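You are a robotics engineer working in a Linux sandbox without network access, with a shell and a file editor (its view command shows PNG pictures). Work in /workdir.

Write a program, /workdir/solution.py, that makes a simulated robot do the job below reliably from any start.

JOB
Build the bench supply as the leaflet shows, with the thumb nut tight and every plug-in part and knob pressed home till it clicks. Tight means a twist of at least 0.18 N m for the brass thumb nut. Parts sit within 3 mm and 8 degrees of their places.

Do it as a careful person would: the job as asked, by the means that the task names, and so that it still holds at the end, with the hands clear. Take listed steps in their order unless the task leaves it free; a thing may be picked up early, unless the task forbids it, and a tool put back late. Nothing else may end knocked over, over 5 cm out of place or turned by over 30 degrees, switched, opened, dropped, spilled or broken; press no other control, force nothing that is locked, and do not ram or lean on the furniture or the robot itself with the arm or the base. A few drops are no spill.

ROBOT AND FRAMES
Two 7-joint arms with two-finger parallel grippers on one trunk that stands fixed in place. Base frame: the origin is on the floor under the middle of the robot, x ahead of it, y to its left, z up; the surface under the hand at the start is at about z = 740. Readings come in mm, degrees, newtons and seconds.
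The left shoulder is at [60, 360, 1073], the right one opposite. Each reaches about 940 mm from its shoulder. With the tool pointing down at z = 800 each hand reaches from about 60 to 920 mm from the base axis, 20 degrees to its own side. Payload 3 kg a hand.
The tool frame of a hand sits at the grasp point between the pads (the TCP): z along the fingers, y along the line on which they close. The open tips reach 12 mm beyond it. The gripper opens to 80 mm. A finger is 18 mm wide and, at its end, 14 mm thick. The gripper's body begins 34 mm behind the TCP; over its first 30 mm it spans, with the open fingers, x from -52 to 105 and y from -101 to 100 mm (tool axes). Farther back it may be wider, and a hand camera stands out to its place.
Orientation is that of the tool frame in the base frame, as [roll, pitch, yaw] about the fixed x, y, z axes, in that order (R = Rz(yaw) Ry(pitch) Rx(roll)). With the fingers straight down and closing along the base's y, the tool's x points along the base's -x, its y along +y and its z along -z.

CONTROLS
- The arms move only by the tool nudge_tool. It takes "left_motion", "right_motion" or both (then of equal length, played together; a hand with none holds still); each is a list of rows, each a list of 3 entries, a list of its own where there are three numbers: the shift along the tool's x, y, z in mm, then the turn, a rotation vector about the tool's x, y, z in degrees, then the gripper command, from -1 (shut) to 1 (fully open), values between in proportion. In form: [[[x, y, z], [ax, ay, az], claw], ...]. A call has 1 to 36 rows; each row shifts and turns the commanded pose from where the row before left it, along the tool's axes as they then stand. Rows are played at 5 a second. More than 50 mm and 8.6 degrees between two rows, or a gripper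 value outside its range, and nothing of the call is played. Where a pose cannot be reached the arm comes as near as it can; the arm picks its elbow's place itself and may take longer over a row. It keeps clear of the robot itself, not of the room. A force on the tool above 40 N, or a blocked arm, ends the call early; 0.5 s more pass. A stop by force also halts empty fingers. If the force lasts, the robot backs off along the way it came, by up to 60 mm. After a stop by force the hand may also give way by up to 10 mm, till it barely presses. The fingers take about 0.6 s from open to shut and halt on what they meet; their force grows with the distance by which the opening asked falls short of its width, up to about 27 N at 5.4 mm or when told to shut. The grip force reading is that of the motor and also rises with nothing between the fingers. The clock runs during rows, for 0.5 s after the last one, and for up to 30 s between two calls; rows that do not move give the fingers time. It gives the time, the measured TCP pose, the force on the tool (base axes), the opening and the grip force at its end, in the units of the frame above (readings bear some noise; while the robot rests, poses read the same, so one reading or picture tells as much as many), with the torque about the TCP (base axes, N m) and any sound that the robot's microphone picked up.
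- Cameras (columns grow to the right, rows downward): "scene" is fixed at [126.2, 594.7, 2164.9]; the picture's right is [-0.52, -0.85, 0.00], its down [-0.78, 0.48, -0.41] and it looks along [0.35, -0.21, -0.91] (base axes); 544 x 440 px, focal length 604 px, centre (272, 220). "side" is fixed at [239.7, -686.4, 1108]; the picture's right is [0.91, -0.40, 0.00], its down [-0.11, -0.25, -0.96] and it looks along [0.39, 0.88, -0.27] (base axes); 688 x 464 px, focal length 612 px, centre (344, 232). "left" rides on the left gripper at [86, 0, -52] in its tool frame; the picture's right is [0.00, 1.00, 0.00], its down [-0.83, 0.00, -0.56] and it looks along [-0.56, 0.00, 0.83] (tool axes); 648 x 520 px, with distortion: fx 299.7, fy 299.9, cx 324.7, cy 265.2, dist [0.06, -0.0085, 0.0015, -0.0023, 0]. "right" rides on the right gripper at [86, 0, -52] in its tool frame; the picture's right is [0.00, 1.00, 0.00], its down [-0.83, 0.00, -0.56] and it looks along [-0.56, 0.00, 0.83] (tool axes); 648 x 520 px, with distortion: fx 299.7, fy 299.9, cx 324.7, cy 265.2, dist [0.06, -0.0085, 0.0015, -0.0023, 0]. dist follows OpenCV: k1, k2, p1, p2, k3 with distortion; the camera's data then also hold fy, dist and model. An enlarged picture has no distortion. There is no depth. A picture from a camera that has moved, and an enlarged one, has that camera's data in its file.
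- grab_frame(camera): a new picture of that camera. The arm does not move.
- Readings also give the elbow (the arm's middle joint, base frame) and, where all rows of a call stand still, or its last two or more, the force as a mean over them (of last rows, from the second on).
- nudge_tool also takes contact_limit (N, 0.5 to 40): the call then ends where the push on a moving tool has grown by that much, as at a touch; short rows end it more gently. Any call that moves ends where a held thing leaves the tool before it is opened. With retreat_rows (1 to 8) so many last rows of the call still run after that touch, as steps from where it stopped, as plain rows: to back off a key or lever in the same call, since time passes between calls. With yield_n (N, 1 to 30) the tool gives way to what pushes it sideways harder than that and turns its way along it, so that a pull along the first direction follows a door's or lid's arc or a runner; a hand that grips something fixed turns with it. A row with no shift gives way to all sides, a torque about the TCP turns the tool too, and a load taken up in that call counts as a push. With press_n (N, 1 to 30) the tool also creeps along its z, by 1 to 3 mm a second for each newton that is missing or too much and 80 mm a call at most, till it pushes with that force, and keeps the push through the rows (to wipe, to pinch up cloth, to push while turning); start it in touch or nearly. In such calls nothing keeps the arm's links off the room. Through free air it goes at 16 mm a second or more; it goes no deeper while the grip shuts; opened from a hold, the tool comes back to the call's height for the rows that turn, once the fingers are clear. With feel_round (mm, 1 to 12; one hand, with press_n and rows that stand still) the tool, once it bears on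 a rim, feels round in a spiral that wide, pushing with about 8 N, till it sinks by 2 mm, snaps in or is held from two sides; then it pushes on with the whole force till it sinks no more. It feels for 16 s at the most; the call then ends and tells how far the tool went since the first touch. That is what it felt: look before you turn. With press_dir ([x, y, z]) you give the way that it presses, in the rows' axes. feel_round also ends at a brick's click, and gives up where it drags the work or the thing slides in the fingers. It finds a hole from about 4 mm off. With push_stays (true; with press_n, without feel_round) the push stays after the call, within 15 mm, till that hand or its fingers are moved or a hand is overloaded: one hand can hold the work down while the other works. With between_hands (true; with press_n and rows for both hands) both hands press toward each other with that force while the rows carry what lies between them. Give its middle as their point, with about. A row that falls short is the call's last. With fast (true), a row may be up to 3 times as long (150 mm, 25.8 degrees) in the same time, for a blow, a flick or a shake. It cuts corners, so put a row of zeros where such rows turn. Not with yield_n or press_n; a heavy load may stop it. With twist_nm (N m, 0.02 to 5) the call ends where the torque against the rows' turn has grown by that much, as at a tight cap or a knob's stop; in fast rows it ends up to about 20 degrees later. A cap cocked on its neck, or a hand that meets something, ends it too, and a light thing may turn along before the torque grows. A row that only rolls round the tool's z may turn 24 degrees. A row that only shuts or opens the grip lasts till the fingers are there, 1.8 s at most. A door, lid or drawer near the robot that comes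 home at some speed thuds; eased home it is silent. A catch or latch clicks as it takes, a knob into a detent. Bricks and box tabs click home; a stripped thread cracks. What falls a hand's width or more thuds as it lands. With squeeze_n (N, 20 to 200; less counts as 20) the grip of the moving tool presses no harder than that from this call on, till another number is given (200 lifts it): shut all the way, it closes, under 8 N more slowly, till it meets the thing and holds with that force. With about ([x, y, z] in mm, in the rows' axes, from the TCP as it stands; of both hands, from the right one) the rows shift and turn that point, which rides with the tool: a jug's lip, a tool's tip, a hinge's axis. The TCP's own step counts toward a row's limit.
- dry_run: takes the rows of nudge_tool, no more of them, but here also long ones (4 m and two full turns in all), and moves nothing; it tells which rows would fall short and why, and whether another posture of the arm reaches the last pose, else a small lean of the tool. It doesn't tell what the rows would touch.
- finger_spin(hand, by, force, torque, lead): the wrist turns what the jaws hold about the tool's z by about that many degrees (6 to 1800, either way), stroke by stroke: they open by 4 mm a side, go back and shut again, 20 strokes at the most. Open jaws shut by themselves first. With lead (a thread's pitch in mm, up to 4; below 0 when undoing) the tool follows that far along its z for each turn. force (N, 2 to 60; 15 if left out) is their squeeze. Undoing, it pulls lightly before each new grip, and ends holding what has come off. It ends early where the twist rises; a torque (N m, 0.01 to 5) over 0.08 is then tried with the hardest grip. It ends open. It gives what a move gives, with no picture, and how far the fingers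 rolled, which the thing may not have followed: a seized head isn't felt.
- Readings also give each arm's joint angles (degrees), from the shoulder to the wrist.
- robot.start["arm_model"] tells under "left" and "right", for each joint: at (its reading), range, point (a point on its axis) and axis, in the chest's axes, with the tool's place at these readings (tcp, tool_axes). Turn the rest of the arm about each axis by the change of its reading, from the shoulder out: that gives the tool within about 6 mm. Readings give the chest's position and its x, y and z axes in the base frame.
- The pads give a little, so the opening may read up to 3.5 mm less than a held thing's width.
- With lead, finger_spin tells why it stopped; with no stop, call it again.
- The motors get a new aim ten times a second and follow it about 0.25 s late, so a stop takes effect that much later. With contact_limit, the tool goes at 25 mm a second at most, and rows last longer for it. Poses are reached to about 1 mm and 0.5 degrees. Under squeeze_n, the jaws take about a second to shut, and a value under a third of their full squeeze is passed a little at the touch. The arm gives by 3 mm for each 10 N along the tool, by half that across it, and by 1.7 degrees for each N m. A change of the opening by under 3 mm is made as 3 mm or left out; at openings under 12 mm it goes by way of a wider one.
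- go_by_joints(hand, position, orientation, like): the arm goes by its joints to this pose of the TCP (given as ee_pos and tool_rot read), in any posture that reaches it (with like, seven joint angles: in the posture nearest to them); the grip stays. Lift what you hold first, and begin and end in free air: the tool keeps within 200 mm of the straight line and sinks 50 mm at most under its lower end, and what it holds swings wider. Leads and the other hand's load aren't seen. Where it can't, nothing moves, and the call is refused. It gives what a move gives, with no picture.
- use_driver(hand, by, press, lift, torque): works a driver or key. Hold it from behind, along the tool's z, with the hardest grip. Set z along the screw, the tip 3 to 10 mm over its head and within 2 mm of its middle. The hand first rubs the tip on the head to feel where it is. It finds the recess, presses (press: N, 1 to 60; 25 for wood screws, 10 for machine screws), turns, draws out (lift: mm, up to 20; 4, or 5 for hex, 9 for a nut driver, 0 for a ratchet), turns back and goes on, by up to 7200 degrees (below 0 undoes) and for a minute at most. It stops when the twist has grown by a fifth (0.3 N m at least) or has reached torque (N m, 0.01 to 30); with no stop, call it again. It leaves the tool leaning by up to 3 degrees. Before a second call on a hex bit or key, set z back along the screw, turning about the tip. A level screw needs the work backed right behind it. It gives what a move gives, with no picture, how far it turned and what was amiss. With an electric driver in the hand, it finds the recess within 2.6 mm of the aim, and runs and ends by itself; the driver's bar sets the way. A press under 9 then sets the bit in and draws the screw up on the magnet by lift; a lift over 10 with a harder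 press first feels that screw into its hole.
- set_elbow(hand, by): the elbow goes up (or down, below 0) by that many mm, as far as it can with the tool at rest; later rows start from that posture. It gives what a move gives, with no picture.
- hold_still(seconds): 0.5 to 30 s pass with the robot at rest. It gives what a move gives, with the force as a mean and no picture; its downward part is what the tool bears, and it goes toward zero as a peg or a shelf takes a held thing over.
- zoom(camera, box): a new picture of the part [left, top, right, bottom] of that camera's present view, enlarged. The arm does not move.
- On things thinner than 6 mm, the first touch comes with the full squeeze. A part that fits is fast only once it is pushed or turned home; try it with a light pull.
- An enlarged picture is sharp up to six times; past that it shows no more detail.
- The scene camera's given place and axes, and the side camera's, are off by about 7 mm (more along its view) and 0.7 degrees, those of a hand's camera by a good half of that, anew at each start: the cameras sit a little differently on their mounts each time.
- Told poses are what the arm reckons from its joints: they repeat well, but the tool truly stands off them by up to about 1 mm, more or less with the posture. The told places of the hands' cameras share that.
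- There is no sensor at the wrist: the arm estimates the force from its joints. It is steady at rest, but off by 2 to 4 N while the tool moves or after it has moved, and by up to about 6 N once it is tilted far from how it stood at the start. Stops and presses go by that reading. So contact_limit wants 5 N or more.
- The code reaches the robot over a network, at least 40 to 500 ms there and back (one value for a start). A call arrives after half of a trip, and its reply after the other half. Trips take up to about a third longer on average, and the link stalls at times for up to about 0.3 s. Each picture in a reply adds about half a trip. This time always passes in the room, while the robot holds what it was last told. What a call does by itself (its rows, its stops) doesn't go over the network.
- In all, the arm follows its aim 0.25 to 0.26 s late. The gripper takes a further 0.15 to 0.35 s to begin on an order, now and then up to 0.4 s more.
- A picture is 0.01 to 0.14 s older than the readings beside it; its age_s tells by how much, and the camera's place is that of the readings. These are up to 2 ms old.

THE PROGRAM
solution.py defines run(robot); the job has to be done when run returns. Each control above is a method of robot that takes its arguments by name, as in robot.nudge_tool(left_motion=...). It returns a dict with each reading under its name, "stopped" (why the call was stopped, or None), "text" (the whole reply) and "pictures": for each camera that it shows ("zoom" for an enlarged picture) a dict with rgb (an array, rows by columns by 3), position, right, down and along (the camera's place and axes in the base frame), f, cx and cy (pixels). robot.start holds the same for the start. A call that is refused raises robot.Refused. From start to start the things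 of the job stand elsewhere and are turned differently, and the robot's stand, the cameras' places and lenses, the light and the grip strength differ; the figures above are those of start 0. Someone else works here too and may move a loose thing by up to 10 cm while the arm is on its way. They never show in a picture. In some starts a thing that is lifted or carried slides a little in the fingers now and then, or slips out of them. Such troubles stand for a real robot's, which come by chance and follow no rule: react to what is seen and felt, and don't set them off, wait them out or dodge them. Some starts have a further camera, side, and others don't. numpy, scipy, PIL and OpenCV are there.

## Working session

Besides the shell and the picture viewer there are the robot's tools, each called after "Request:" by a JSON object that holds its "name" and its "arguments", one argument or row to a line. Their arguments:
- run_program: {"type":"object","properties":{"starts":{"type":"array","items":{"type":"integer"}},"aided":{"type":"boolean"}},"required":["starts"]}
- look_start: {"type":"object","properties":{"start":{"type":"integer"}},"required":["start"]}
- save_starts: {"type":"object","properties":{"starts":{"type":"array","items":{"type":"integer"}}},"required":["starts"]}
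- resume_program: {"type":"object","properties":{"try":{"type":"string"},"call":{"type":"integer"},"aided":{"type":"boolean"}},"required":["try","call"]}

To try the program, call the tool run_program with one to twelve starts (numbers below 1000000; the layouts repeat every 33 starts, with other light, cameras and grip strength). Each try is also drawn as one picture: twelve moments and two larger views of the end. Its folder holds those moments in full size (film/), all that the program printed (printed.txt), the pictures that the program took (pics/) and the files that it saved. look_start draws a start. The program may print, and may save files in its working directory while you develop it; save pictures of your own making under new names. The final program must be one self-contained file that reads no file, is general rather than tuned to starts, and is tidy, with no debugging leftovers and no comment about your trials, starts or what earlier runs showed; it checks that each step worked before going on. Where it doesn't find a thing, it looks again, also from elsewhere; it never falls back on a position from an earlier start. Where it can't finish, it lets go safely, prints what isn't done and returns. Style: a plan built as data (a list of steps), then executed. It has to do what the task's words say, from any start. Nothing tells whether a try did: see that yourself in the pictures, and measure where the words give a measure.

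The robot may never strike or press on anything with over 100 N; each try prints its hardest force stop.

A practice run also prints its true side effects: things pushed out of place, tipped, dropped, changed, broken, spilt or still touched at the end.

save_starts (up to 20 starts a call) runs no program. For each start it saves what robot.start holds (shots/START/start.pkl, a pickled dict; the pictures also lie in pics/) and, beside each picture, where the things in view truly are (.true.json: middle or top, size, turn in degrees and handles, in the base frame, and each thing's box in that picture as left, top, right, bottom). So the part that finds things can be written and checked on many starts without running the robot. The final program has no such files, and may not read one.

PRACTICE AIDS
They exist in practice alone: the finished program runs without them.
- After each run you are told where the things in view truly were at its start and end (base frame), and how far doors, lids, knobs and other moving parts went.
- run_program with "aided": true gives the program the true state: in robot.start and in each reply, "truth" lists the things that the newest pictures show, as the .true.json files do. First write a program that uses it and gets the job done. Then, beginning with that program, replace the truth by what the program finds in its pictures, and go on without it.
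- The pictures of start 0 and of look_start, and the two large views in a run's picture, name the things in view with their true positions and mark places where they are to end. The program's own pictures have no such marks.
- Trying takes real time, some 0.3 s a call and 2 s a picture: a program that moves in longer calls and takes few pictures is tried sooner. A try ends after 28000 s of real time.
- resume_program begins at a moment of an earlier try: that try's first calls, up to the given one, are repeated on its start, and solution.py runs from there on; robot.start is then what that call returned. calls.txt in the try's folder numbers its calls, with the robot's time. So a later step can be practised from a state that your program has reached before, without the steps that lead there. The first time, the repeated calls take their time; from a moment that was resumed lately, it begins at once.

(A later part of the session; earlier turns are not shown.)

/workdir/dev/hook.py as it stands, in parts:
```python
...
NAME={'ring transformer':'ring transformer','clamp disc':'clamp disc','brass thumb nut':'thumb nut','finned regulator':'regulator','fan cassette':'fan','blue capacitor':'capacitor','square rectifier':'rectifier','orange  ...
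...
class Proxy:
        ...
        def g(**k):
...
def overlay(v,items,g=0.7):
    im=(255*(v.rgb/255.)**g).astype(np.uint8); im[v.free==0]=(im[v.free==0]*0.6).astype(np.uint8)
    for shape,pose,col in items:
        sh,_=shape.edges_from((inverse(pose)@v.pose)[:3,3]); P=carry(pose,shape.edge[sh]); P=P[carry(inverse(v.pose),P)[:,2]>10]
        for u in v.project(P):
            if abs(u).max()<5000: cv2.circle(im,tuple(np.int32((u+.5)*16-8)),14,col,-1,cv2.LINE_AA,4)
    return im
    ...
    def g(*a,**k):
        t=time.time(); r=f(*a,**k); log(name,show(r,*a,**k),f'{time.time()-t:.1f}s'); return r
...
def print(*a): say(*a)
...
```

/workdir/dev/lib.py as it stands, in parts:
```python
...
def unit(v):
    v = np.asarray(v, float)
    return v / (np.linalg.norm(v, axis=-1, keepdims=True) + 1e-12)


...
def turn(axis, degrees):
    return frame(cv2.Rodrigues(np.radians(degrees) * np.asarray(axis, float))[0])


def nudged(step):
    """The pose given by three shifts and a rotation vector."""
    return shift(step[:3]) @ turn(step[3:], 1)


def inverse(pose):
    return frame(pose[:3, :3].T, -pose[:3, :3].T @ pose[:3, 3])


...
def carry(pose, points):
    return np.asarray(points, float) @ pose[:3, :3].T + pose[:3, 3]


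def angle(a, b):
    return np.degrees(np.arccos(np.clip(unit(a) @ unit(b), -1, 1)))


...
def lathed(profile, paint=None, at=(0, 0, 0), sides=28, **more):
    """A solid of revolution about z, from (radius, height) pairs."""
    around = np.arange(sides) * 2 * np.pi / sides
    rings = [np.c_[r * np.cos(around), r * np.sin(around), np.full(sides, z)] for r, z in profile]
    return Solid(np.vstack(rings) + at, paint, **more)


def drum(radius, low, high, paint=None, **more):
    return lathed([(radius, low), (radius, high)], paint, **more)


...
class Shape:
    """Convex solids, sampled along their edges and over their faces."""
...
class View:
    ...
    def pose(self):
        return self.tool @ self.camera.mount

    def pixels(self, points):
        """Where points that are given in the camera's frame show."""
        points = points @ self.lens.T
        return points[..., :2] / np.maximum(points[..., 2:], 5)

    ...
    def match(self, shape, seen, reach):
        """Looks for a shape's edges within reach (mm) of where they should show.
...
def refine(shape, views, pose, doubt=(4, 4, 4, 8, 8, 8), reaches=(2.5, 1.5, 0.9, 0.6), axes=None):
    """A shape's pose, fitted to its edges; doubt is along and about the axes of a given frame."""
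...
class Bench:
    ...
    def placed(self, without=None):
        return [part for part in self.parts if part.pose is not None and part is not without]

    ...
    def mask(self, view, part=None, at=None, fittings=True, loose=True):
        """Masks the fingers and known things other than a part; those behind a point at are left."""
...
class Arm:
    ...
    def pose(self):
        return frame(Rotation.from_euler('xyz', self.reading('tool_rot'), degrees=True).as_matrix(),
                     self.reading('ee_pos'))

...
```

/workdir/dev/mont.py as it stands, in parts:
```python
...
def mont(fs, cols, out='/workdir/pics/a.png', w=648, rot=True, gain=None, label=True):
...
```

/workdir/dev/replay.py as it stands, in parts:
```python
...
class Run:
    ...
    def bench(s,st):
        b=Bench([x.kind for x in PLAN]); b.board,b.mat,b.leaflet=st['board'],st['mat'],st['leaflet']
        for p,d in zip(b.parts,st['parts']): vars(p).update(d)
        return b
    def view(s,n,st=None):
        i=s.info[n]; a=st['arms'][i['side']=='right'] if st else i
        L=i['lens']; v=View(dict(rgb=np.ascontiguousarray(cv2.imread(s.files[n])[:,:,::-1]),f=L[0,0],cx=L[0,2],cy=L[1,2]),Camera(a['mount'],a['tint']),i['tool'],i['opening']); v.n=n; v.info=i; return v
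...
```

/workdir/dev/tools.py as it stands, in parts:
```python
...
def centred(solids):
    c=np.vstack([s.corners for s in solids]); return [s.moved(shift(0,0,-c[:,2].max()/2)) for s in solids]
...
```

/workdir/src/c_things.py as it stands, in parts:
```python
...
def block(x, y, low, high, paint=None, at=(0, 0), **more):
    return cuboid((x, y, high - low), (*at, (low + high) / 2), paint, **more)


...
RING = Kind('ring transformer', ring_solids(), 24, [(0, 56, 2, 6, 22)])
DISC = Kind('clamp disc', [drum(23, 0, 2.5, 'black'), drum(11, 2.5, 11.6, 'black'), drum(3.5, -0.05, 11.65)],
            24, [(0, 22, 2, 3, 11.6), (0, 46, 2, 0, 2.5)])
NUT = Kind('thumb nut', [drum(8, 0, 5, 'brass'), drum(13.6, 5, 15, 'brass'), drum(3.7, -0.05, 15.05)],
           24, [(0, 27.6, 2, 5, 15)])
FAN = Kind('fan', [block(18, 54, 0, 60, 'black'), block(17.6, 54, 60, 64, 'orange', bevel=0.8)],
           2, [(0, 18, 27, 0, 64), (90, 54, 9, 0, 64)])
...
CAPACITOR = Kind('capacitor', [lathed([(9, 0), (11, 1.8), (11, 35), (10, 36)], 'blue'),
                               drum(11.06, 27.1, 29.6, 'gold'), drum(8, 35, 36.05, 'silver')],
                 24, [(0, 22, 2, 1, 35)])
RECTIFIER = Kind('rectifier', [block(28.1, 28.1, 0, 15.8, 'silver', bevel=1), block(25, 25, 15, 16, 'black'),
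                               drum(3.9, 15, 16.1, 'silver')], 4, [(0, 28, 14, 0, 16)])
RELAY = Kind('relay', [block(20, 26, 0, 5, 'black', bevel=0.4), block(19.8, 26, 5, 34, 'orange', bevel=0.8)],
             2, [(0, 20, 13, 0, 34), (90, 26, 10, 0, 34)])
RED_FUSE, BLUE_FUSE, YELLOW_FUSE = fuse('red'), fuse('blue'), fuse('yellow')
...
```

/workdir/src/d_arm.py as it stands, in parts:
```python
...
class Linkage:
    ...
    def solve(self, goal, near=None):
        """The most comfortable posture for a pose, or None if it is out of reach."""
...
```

View /workdir/pics/a.png

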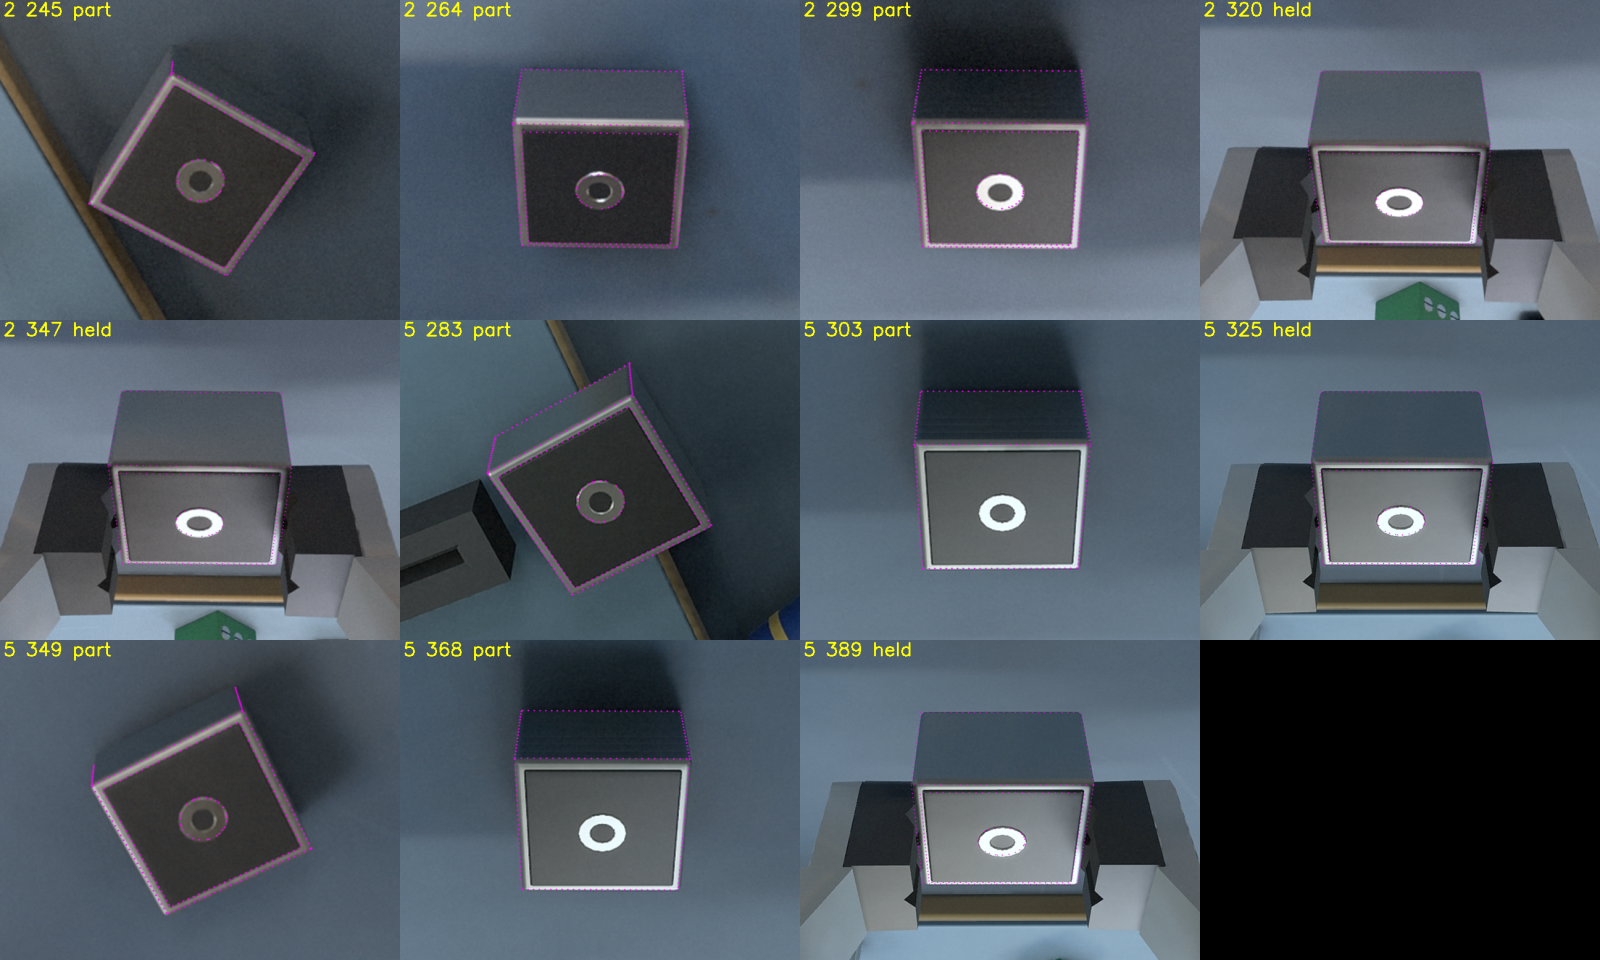

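```bash
cd /workdir/dev; cat > refit.py <<'E'
from replay import *
from scipy.spatial import cKDTree
def cases_of(k,names,whats=('held','part'),most=40):
    C=[]
    for name in names:
      for d in sorted(glob.glob(f'/workdir/runs/{name}*')):
        if not glob.glob(d+'/dev.pkl'): continue
        r=Run(d.split('/')[-1]); last=None
        for e in r.events:
            if e['what'] not in whats or e['kind']!=k.name or len(e['views'])!=1 or e['views']==last: continue
            last=e['views']; i=r.info[e['views'][0]]
            c=[t for t in i['truth'] if NAME.get(t['name'])==k.name]
            t=min(c,key=lambda t:np.linalg.norm(e['pose'][:3,3]-t['centre'])) if c else None
            p=e['pose']
            if t and t['tilt']<10 and p[2,2]<-0.9: p=p@turn(X,180)
            if t and np.linalg.norm(p[:3,3]-t['centre'])>4: continue
            C.append((r,e,p,t))
    out=[]
    for r,e,p,t in [C[i] for i in np.unique(np.linspace(0,len(C)-1,most).astype(int))]:
        b=r.bench(e['state']); own=min(b.placed(),key=lambda q:np.linalg.norm(q.pose[:3,3]-p[:3,3])) if e['what']=='part' else None
        out.append([[b.mask(r.view(e['views'][0],e['state']),own,p[:3,3])],p,t and np.array(t['centre']),e,t])
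    return out
def fit2(make,par,free,cases,reaches=(1.2,0.8,0.6,0.5,0.4,0.4),step=1.0):
    for reach in reaches:
        S=Shape(make(par),step,6); Sd=[Shape(make({**par,k:par[k]+0.05}),step,30) for k in free]
        trees=[cKDTree(np.c_[s.edge,abs(s.along)*3,(s.left+s.right)*2]) for s in Sd]; t0=cKDTree(S.edge)
        R=[];J=[];N=len(free)+6*len(cases); H=np.diag(np.r_[np.full(len(free),1.),np.tile([.05]*6,len(cases))]); g=np.zeros(N); tot=0
        for ci,c in enumerate(cases):
            o=len(free)+6*ci
            if c[2] is not None: H[o:o+3,o:o+3]+=np.eye(3)*25; g[o:o+3]+=25*c[1][:3,:3].T@(c[1][:3,3]-c[2])*1.0
            for v in c[0]:
                seen=inverse(v.pose)@c[1]; P,px,nm,n=v.match(S,seen,reach); tot+=n
                if not len(P): continue
                f=lambda Q,T=seen:((v.pixels(carry(T,Q))-px)*nm).sum(1)
                r=f(P); j=np.zeros((len(r),N)); i0=t0.query(P)[1]
                for k,(s,t) in enumerate(zip(Sd,trees)):
                    i=t.query(np.c_[P,abs(S.along[i0])*3,(S.left+S.right)[i0]*2])[1]; d=s.edge[i]-P; d-=s.along[i]*(d*s.along[i]).sum(1)[:,None]
                    d[np.linalg.norm(d,axis=1)>0.12]=0; j[:,k]=(f(P+d)-r)/0.05
                for k in range(6): j[:,o+k]=(f(P,seen@nudged(np.eye(6)[k]*0.01))-r)/0.01
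                R.append(r);J.append(j)
        R=np.concatenate(R);J=np.vstack(J);dx=np.zeros(N)
        for _ in range(8):
            w=30/(1+((R+J@dx)/(0.25*reach+0.03))**2); dx=-np.linalg.solve(J.T*w@J+H,J.T*w@R+g)
        for k,d in zip(free,dx): par[k]=par[k]+d
        for ci,c in enumerate(cases): c[1]=c[1]@nudged(dx[len(free)+6*ci:][:6])
    print({k:round(float(v),2) for k,v in par.items()},'med %.3f'%np.median(abs(R+J@dx)),'sup %.2f'%((abs(R+J@dx)<0.33).sum()/tot),len(cases))
    return par
def score(solids,cases):
    S=Shape(centred(solids),1,2); A=[]
    for v,p,c,e,t in cases:
        q,s=refine(S,v,p,(1.5,.3,1.5,.7,3,.7),(1.5,1,.7,.5),e['tool']) if e['what']=='held' else refine(S,v,p,(2,2,1.5,5,5,5),(1.8,1.2,.8,.6))
        ray=unit(q[:3,3]-v[0].pose[:3,3]); A.append([(q[:3,3]-c)@ray if t else 0,abs(angle(q[:3,2],Z)-t['tilt']) if t else 0,s,e['what']=='held'])
    A=np.array(A)
    for h in (0,1):
        a=A[A[:,3]==h]
        if len(a): print('  held' if h else '  part',len(a),'depth %.2f sd %.2f tilt %.1f sup %.2f min %.2f'%(a[:,0].mean(),a[:,0].std(),a[:,1].mean(),a[:,2].mean(),a[:,2].min()))
E
cat > t.py <<'E'
from refit import *
C=cases_of(CAPACITOR,['012'])
def cap(p): return [lathed([(p['r0'],0),(p['r'],p['z0']),(p['r'],p['h']-p['z1']),(p['r1'],p['h'])],'blue'),drum(p['r']+.06,p['b0'],p['b1'],'gold'),drum(p['rs'],p['h']-1,p['h']+.05,'silver')]
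par=dict(r0=9,r=11,z0=1.8,h=36,z1=1,r1=10,b0=27.1,b1=29.6,rs=8); score(cap(par),C)
fit2(lambda p:centred(cap(p)),par,list(par),C); score(cap(par),C)
ims=[overlay(c[0][0],[],s=2,crop=(c[1][:3,3],24)) for c in C[::3][:12]]
mont(ims,4,w=400,rot=False)
E
rm -f ../pics/a.png; python3 t.py
```

```text
  part 17 depth -1.41 sd 1.05 tilt 1.6 sup 0.89 min 0.78
  held 23 depth -1.20 sd 0.78 tilt 0.6 sup 0.92 min 0.77
{'r0': 10.24, 'r': 11.0, 'z0': 0.87, 'h': 36.09, 'z1': 0.97, 'r1': 10.02, 'b0': 27.05, 'b1': 29.69, 'rs': 7.88} med 0.039 sup 0.97 40
  part 17 depth 0.15 sd 0.19 tilt 0.1 sup 0.96 min 0.92
  held 23 depth -0.09 sd 0.35 tilt 0.2 sup 0.98 min 0.91
```

View /workdir/pics/a.png

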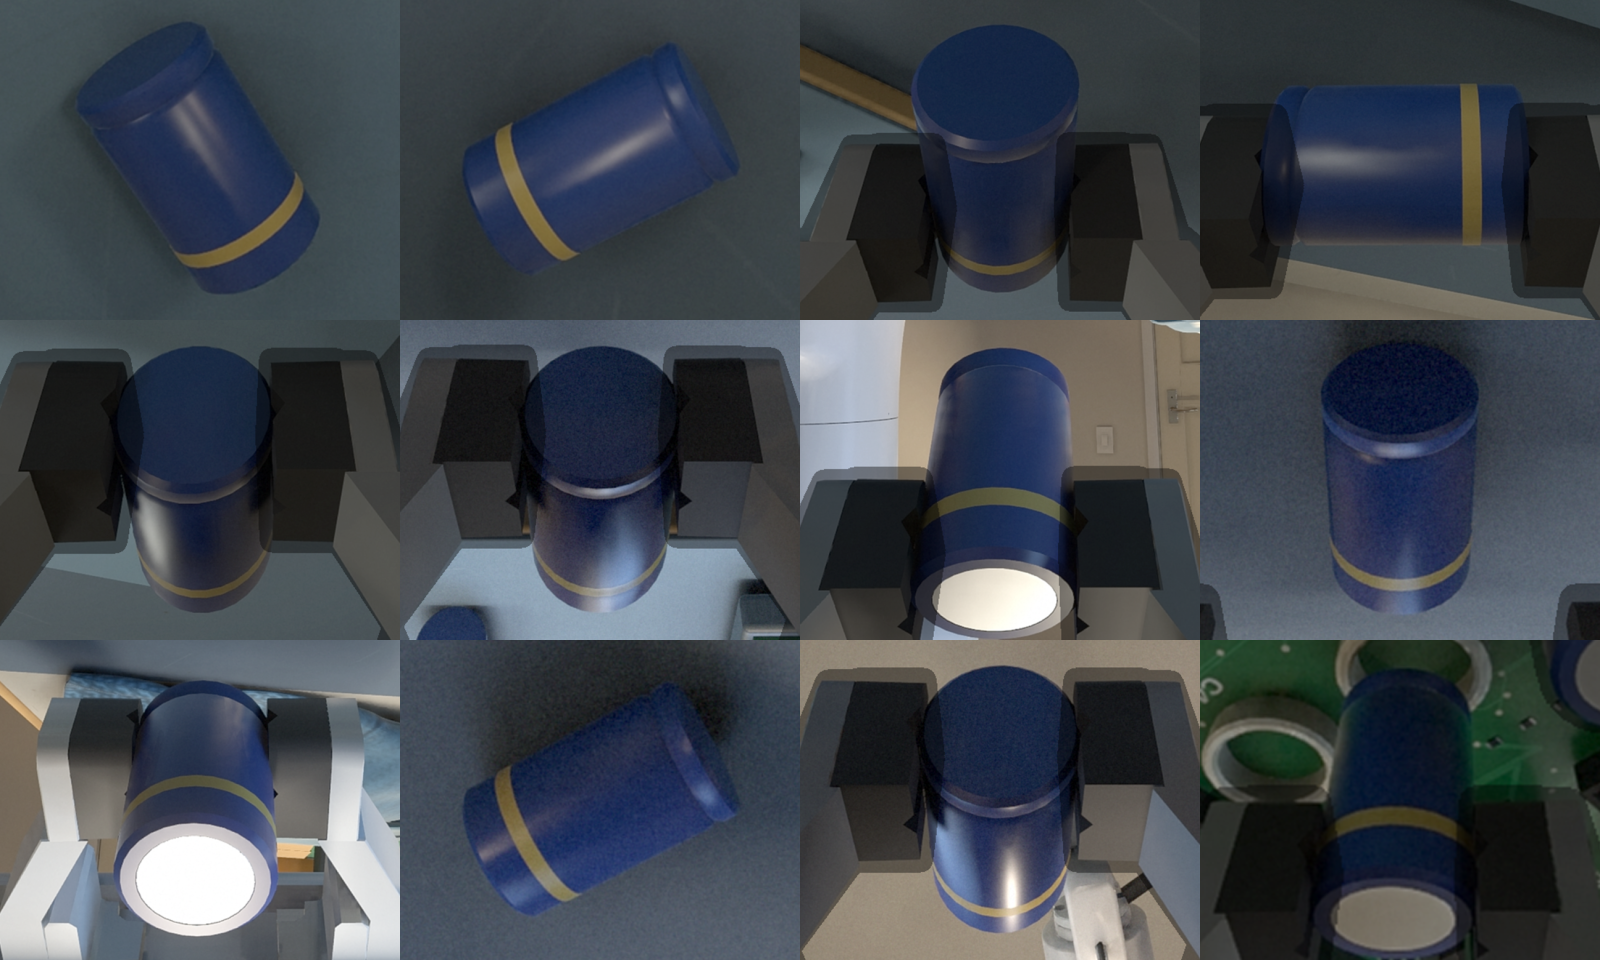

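```bash
cd /workdir/dev; cat > t.py <<'E'
from refit import *
ims=[]
def go(k,make,par,names=['012','011','010','009'],free=None,r=24,n=4):
    print(k.name); C=cases_of(k,names,most=30); score(make(par),C)
    fit2(lambda p:centred(make(p)),par,free or list(par),C); score(make(par),C)
    S=Shape(centred(make(par)),1,2)
    ims.extend([overlay(c[0][0],[(S,c[1])],s=2,crop=(c[1][:3,3],r)) for c in C[::len(C)//n][:n]])
go(NUT,lambda p:[drum(p['rb'],0,p['z'],'brass'),drum(p['r'],p['z'],p['h'],'brass'),drum(p['rh'],-0.05,p['h']+.05)],dict(rb=8,z=5,r=13.6,h=15,rh=3.7),free=['z','r','rh'],r=18,n=8)
go(RECTIFIER,lambda p:[block(p['w'],p['w'],0,p['h'],'silver',bevel=1),block(p['wi'],p['wi'],15,p['h']+.2,'black'),drum(p['r'],15,p['h']+.3,'silver')],dict(w=28.1,h=15.8,wi=25,r=3.9))
def fu(p): return [block(.9,p['bw'],0,p['z0'],'silver',(0,y*p['by'])) for y in (-1,1)]+[block(p['t'],p['w'],p['z0'],p['z1'],'red',bevel=.8),block(p['T'],p['W'],p['z1'],p['h'],'red',bevel=.6)]
go(RED_FUSE,fu,dict(bw=8,by=9,z0=11,t=9,w=29.1,z1=30,T=10.1,W=30,h=32.3))
mont(ims,4,w=400,rot=False)
E
rm -f ../pics/a.png; python3 t.py
```

```text
thumb nut
  part 12 depth 1.35 sd 1.74 tilt 3.3 sup 0.72 min 0.63
  held 8 depth -0.95 sd 0.47 tilt 2.2 sup 0.86 min 0.76
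{'rb': 8.0, 'z': 4.38, 'r': 13.29, 'h': 15.0, 'rh': 3.67} med 0.125 sup 0.77 20
  part 12 depth 0.25 sd 0.39 tilt 3.4 sup 0.77 min 0.67
  held 8 depth -0.29 sd 0.27 tilt 1.3 sup 0.90 min 0.80
rectifier
  part 23 depth 0.04 sd 0.49 tilt 1.6 sup 0.95 min 0.86
  held 7 depth -1.25 sd 0.47 tilt 0.9 sup 0.98 min 0.91
{'w': 28.25, 'h': 16.04, 'wi': 24.89, 'r': 4.01} med 0.066 sup 0.92 30
  part 23 depth 0.30 sd 0.36 tilt 1.5 sup 0.94 min 0.88
  held 7 depth -0.25 sd 0.25 tilt 1.0 sup 0.98 min 0.92
red fuse
  part 4 depth -1.19 sd 0.65 tilt 1.3 sup 0.97 min 0.96
  held 6 depth -0.26 sd 0.90 tilt 0.5 sup 0.98 min 0.96
{'bw': 7.97, 'by': 8.99, 'z0': 11.24, 't': 9.18, 'w': 29.38, 'z1': 30.2, 'T': 10.44, 'W': 30.51, 'h': 32.35} med 0.061 sup 0.96 10
  part 4 depth -0.17 sd 0.39 tilt 0.7 sup 0.98 min 0.97
  held 6 depth -0.03 sd 0.47 tilt 0.4 sup 0.94 min 0.86
```

View /workdir/pics/a.png

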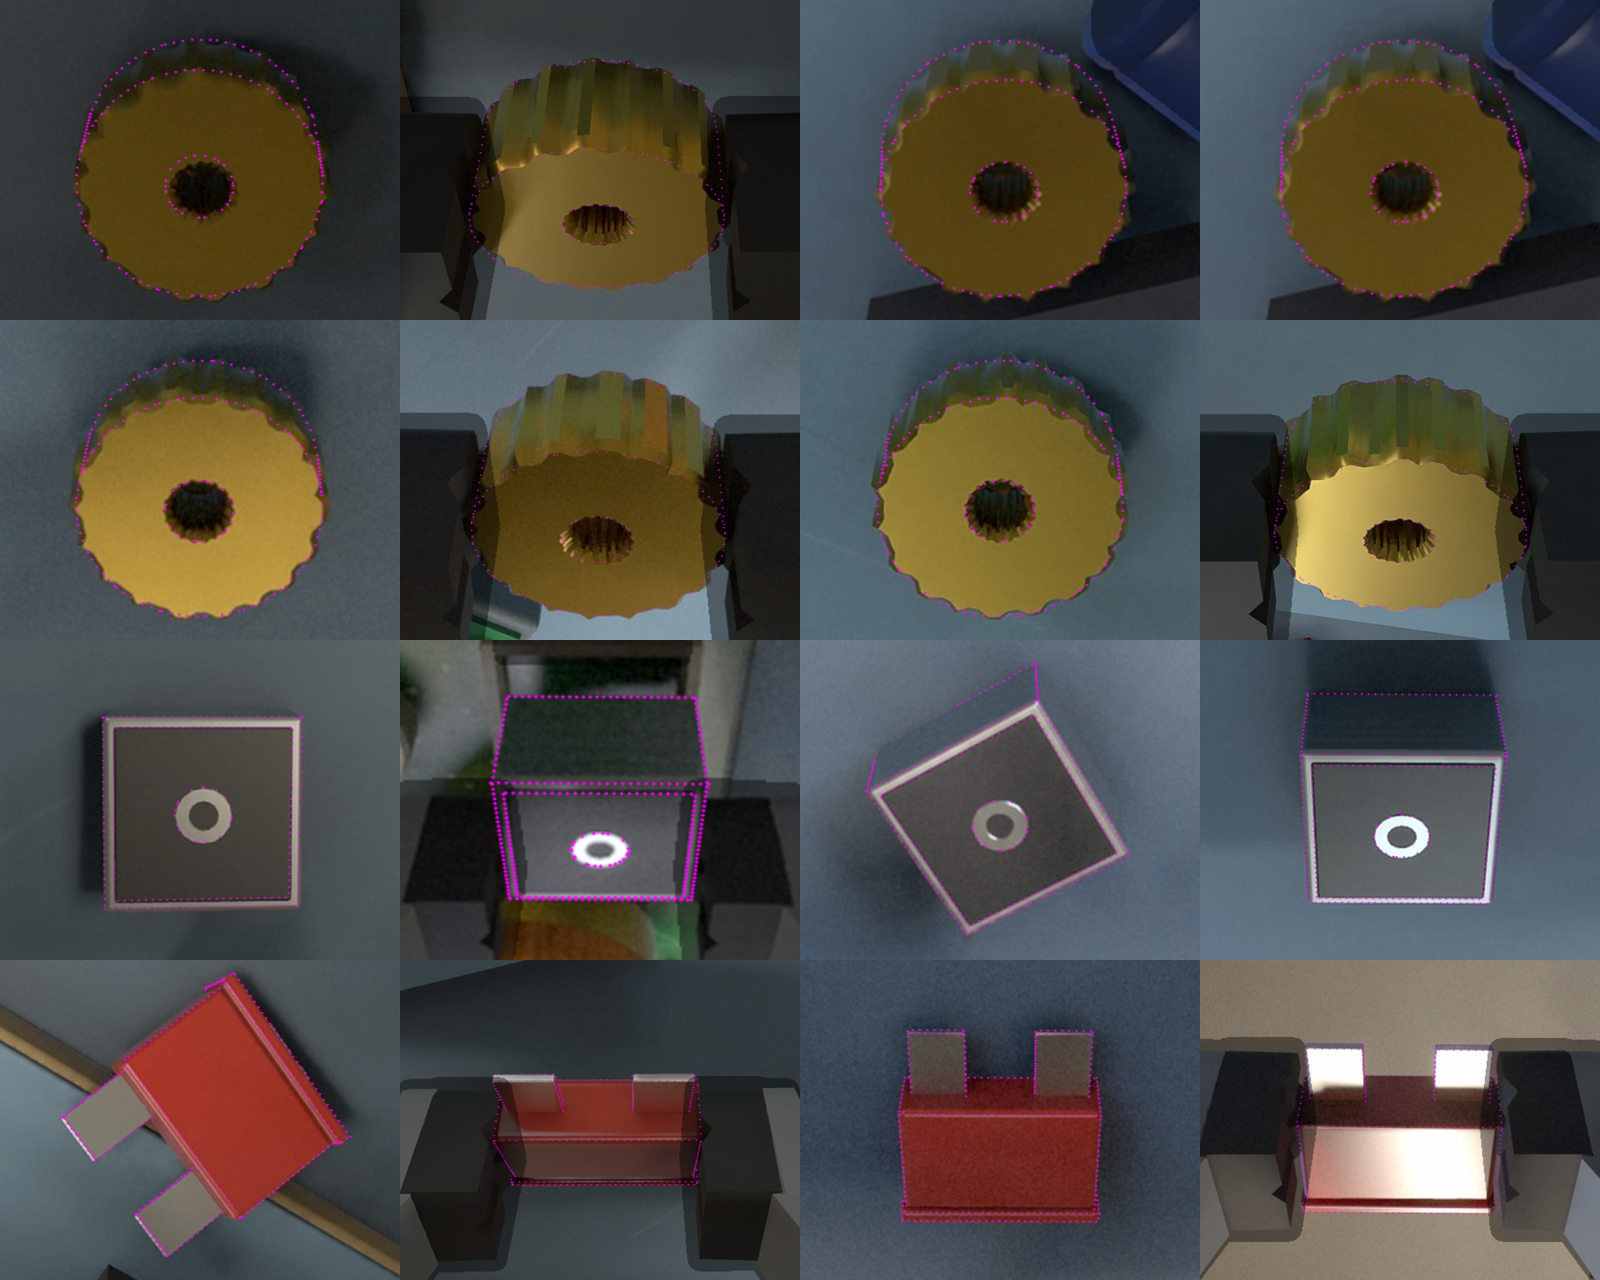

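```bash
cd /workdir/dev; cat > t.py <<'E'
from refit import *
def go(k,make,par,names=['012','011','010','009'],free=None,r=24,n=4):
    print(k.name); C=cases_of(k,names,most=24); score(make(par),C)
    fit2(lambda p:centred(make(p)),par,free or list(par),C); score(make(par),C)
def ring(p):
    arc=[(p['R']-p['c']+p['c']*np.sin(a),p['c']*(1-np.cos(a))) for a in np.radians([0,22,45,68,90])]
    return [lathed(arc+[(r,p['h']-z) for r,z in arc],'copper'),drum(p['R']+.1,p['h']/2-p['b'],p['h']/2+p['b'],'yellow')]
go(RING,ring,dict(R=28.2,c=8.3,h=28.3,b=5))
go(FAN,lambda p:[block(p['t'],p['w'],0,p['z'],'black'),block(p['T'],p['W'],p['z'],p['h'],'orange',bevel=.8)],dict(t=18,w=54,z=60,T=17.6,W=54,h=64))
go(RELAY,lambda p:[block(p['t'],p['w'],0,p['z'],'black',bevel=.4),block(p['T'],p['W'],p['z'],p['h'],'orange',bevel=.8)],dict(t=20,w=26,z=5,T=19.8,W=26,h=34))
go(DISC,lambda p:[drum(p['R'],0,p['z'],'black'),drum(p['r'],p['z'],p['h'],'black'),drum(p['rh'],-.05,p['h']+.05)],dict(R=23,z=2.5,r=11,h=11.6,rh=3.5))
E
python3 t.py
```

```text
ring transformer
  part 13 depth -0.66 sd 0.43 tilt 0.4 sup 0.96 min 0.95
  held 11 depth -0.85 sd 0.62 tilt 1.0 sup 0.92 min 0.63
{'R': 28.27, 'c': 9.1, 'h': 29.63, 'b': 5.04} med 0.066 sup 0.94 24
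  part 13 depth -0.19 sd 0.38 tilt 0.2 sup 0.97 min 0.94
  held 11 depth 0.34 sd 0.50 tilt 0.6 sup 0.95 min 0.88
fan
  part 8 depth 0.36 sd 0.34 tilt 0.6 sup 0.98 min 0.96
  held 16 depth 0.64 sd 0.92 tilt 0.3 sup 0.96 min 0.79
{'t': 17.7, 'w': 53.91, 'z': 59.6, 'T': 17.49, 'W': 54.17, 'h': 63.85} med 0.044 sup 0.97 24
  part 8 depth -0.21 sd 0.34 tilt 0.6 sup 0.99 min 0.97
  held 16 depth 0.17 sd 0.61 tilt 0.3 sup 0.97 min 0.79
relay
  part 8 depth -0.03 sd 0.87 tilt 1.3 sup 0.98 min 0.95
  held 9 depth 0.04 sd 0.60 tilt 0.5 sup 0.98 min 0.92
{'t': 19.94, 'w': 25.95, 'z': 4.75, 'T': 20.05, 'W': 26.03, 'h': 33.84} med 0.045 sup 0.96 17
  part 8 depth -0.01 sd 0.65 tilt 1.2 sup 0.98 min 0.95
  held 9 depth -0.04 sd 0.28 tilt 0.8 sup 0.98 min 0.92
clamp disc
  part 17 depth 0.32 sd 0.24 tilt 0.3 sup 0.93 min 0.89
  held 7 depth 0.39 sd 0.46 tilt 0.5 sup 0.92 min 0.81
{'R': 23.07, 'z': 2.19, 'r': 11.09, 'h': 11.23, 'rh': 3.53} med 0.046 sup 0.91 24
  part 17 depth 0.13 sd 0.11 tilt 0.2 sup 0.90 min 0.86
  held 7 depth 0.07 sd 0.47 tilt 0.6 sup 0.94 min 0.88
```

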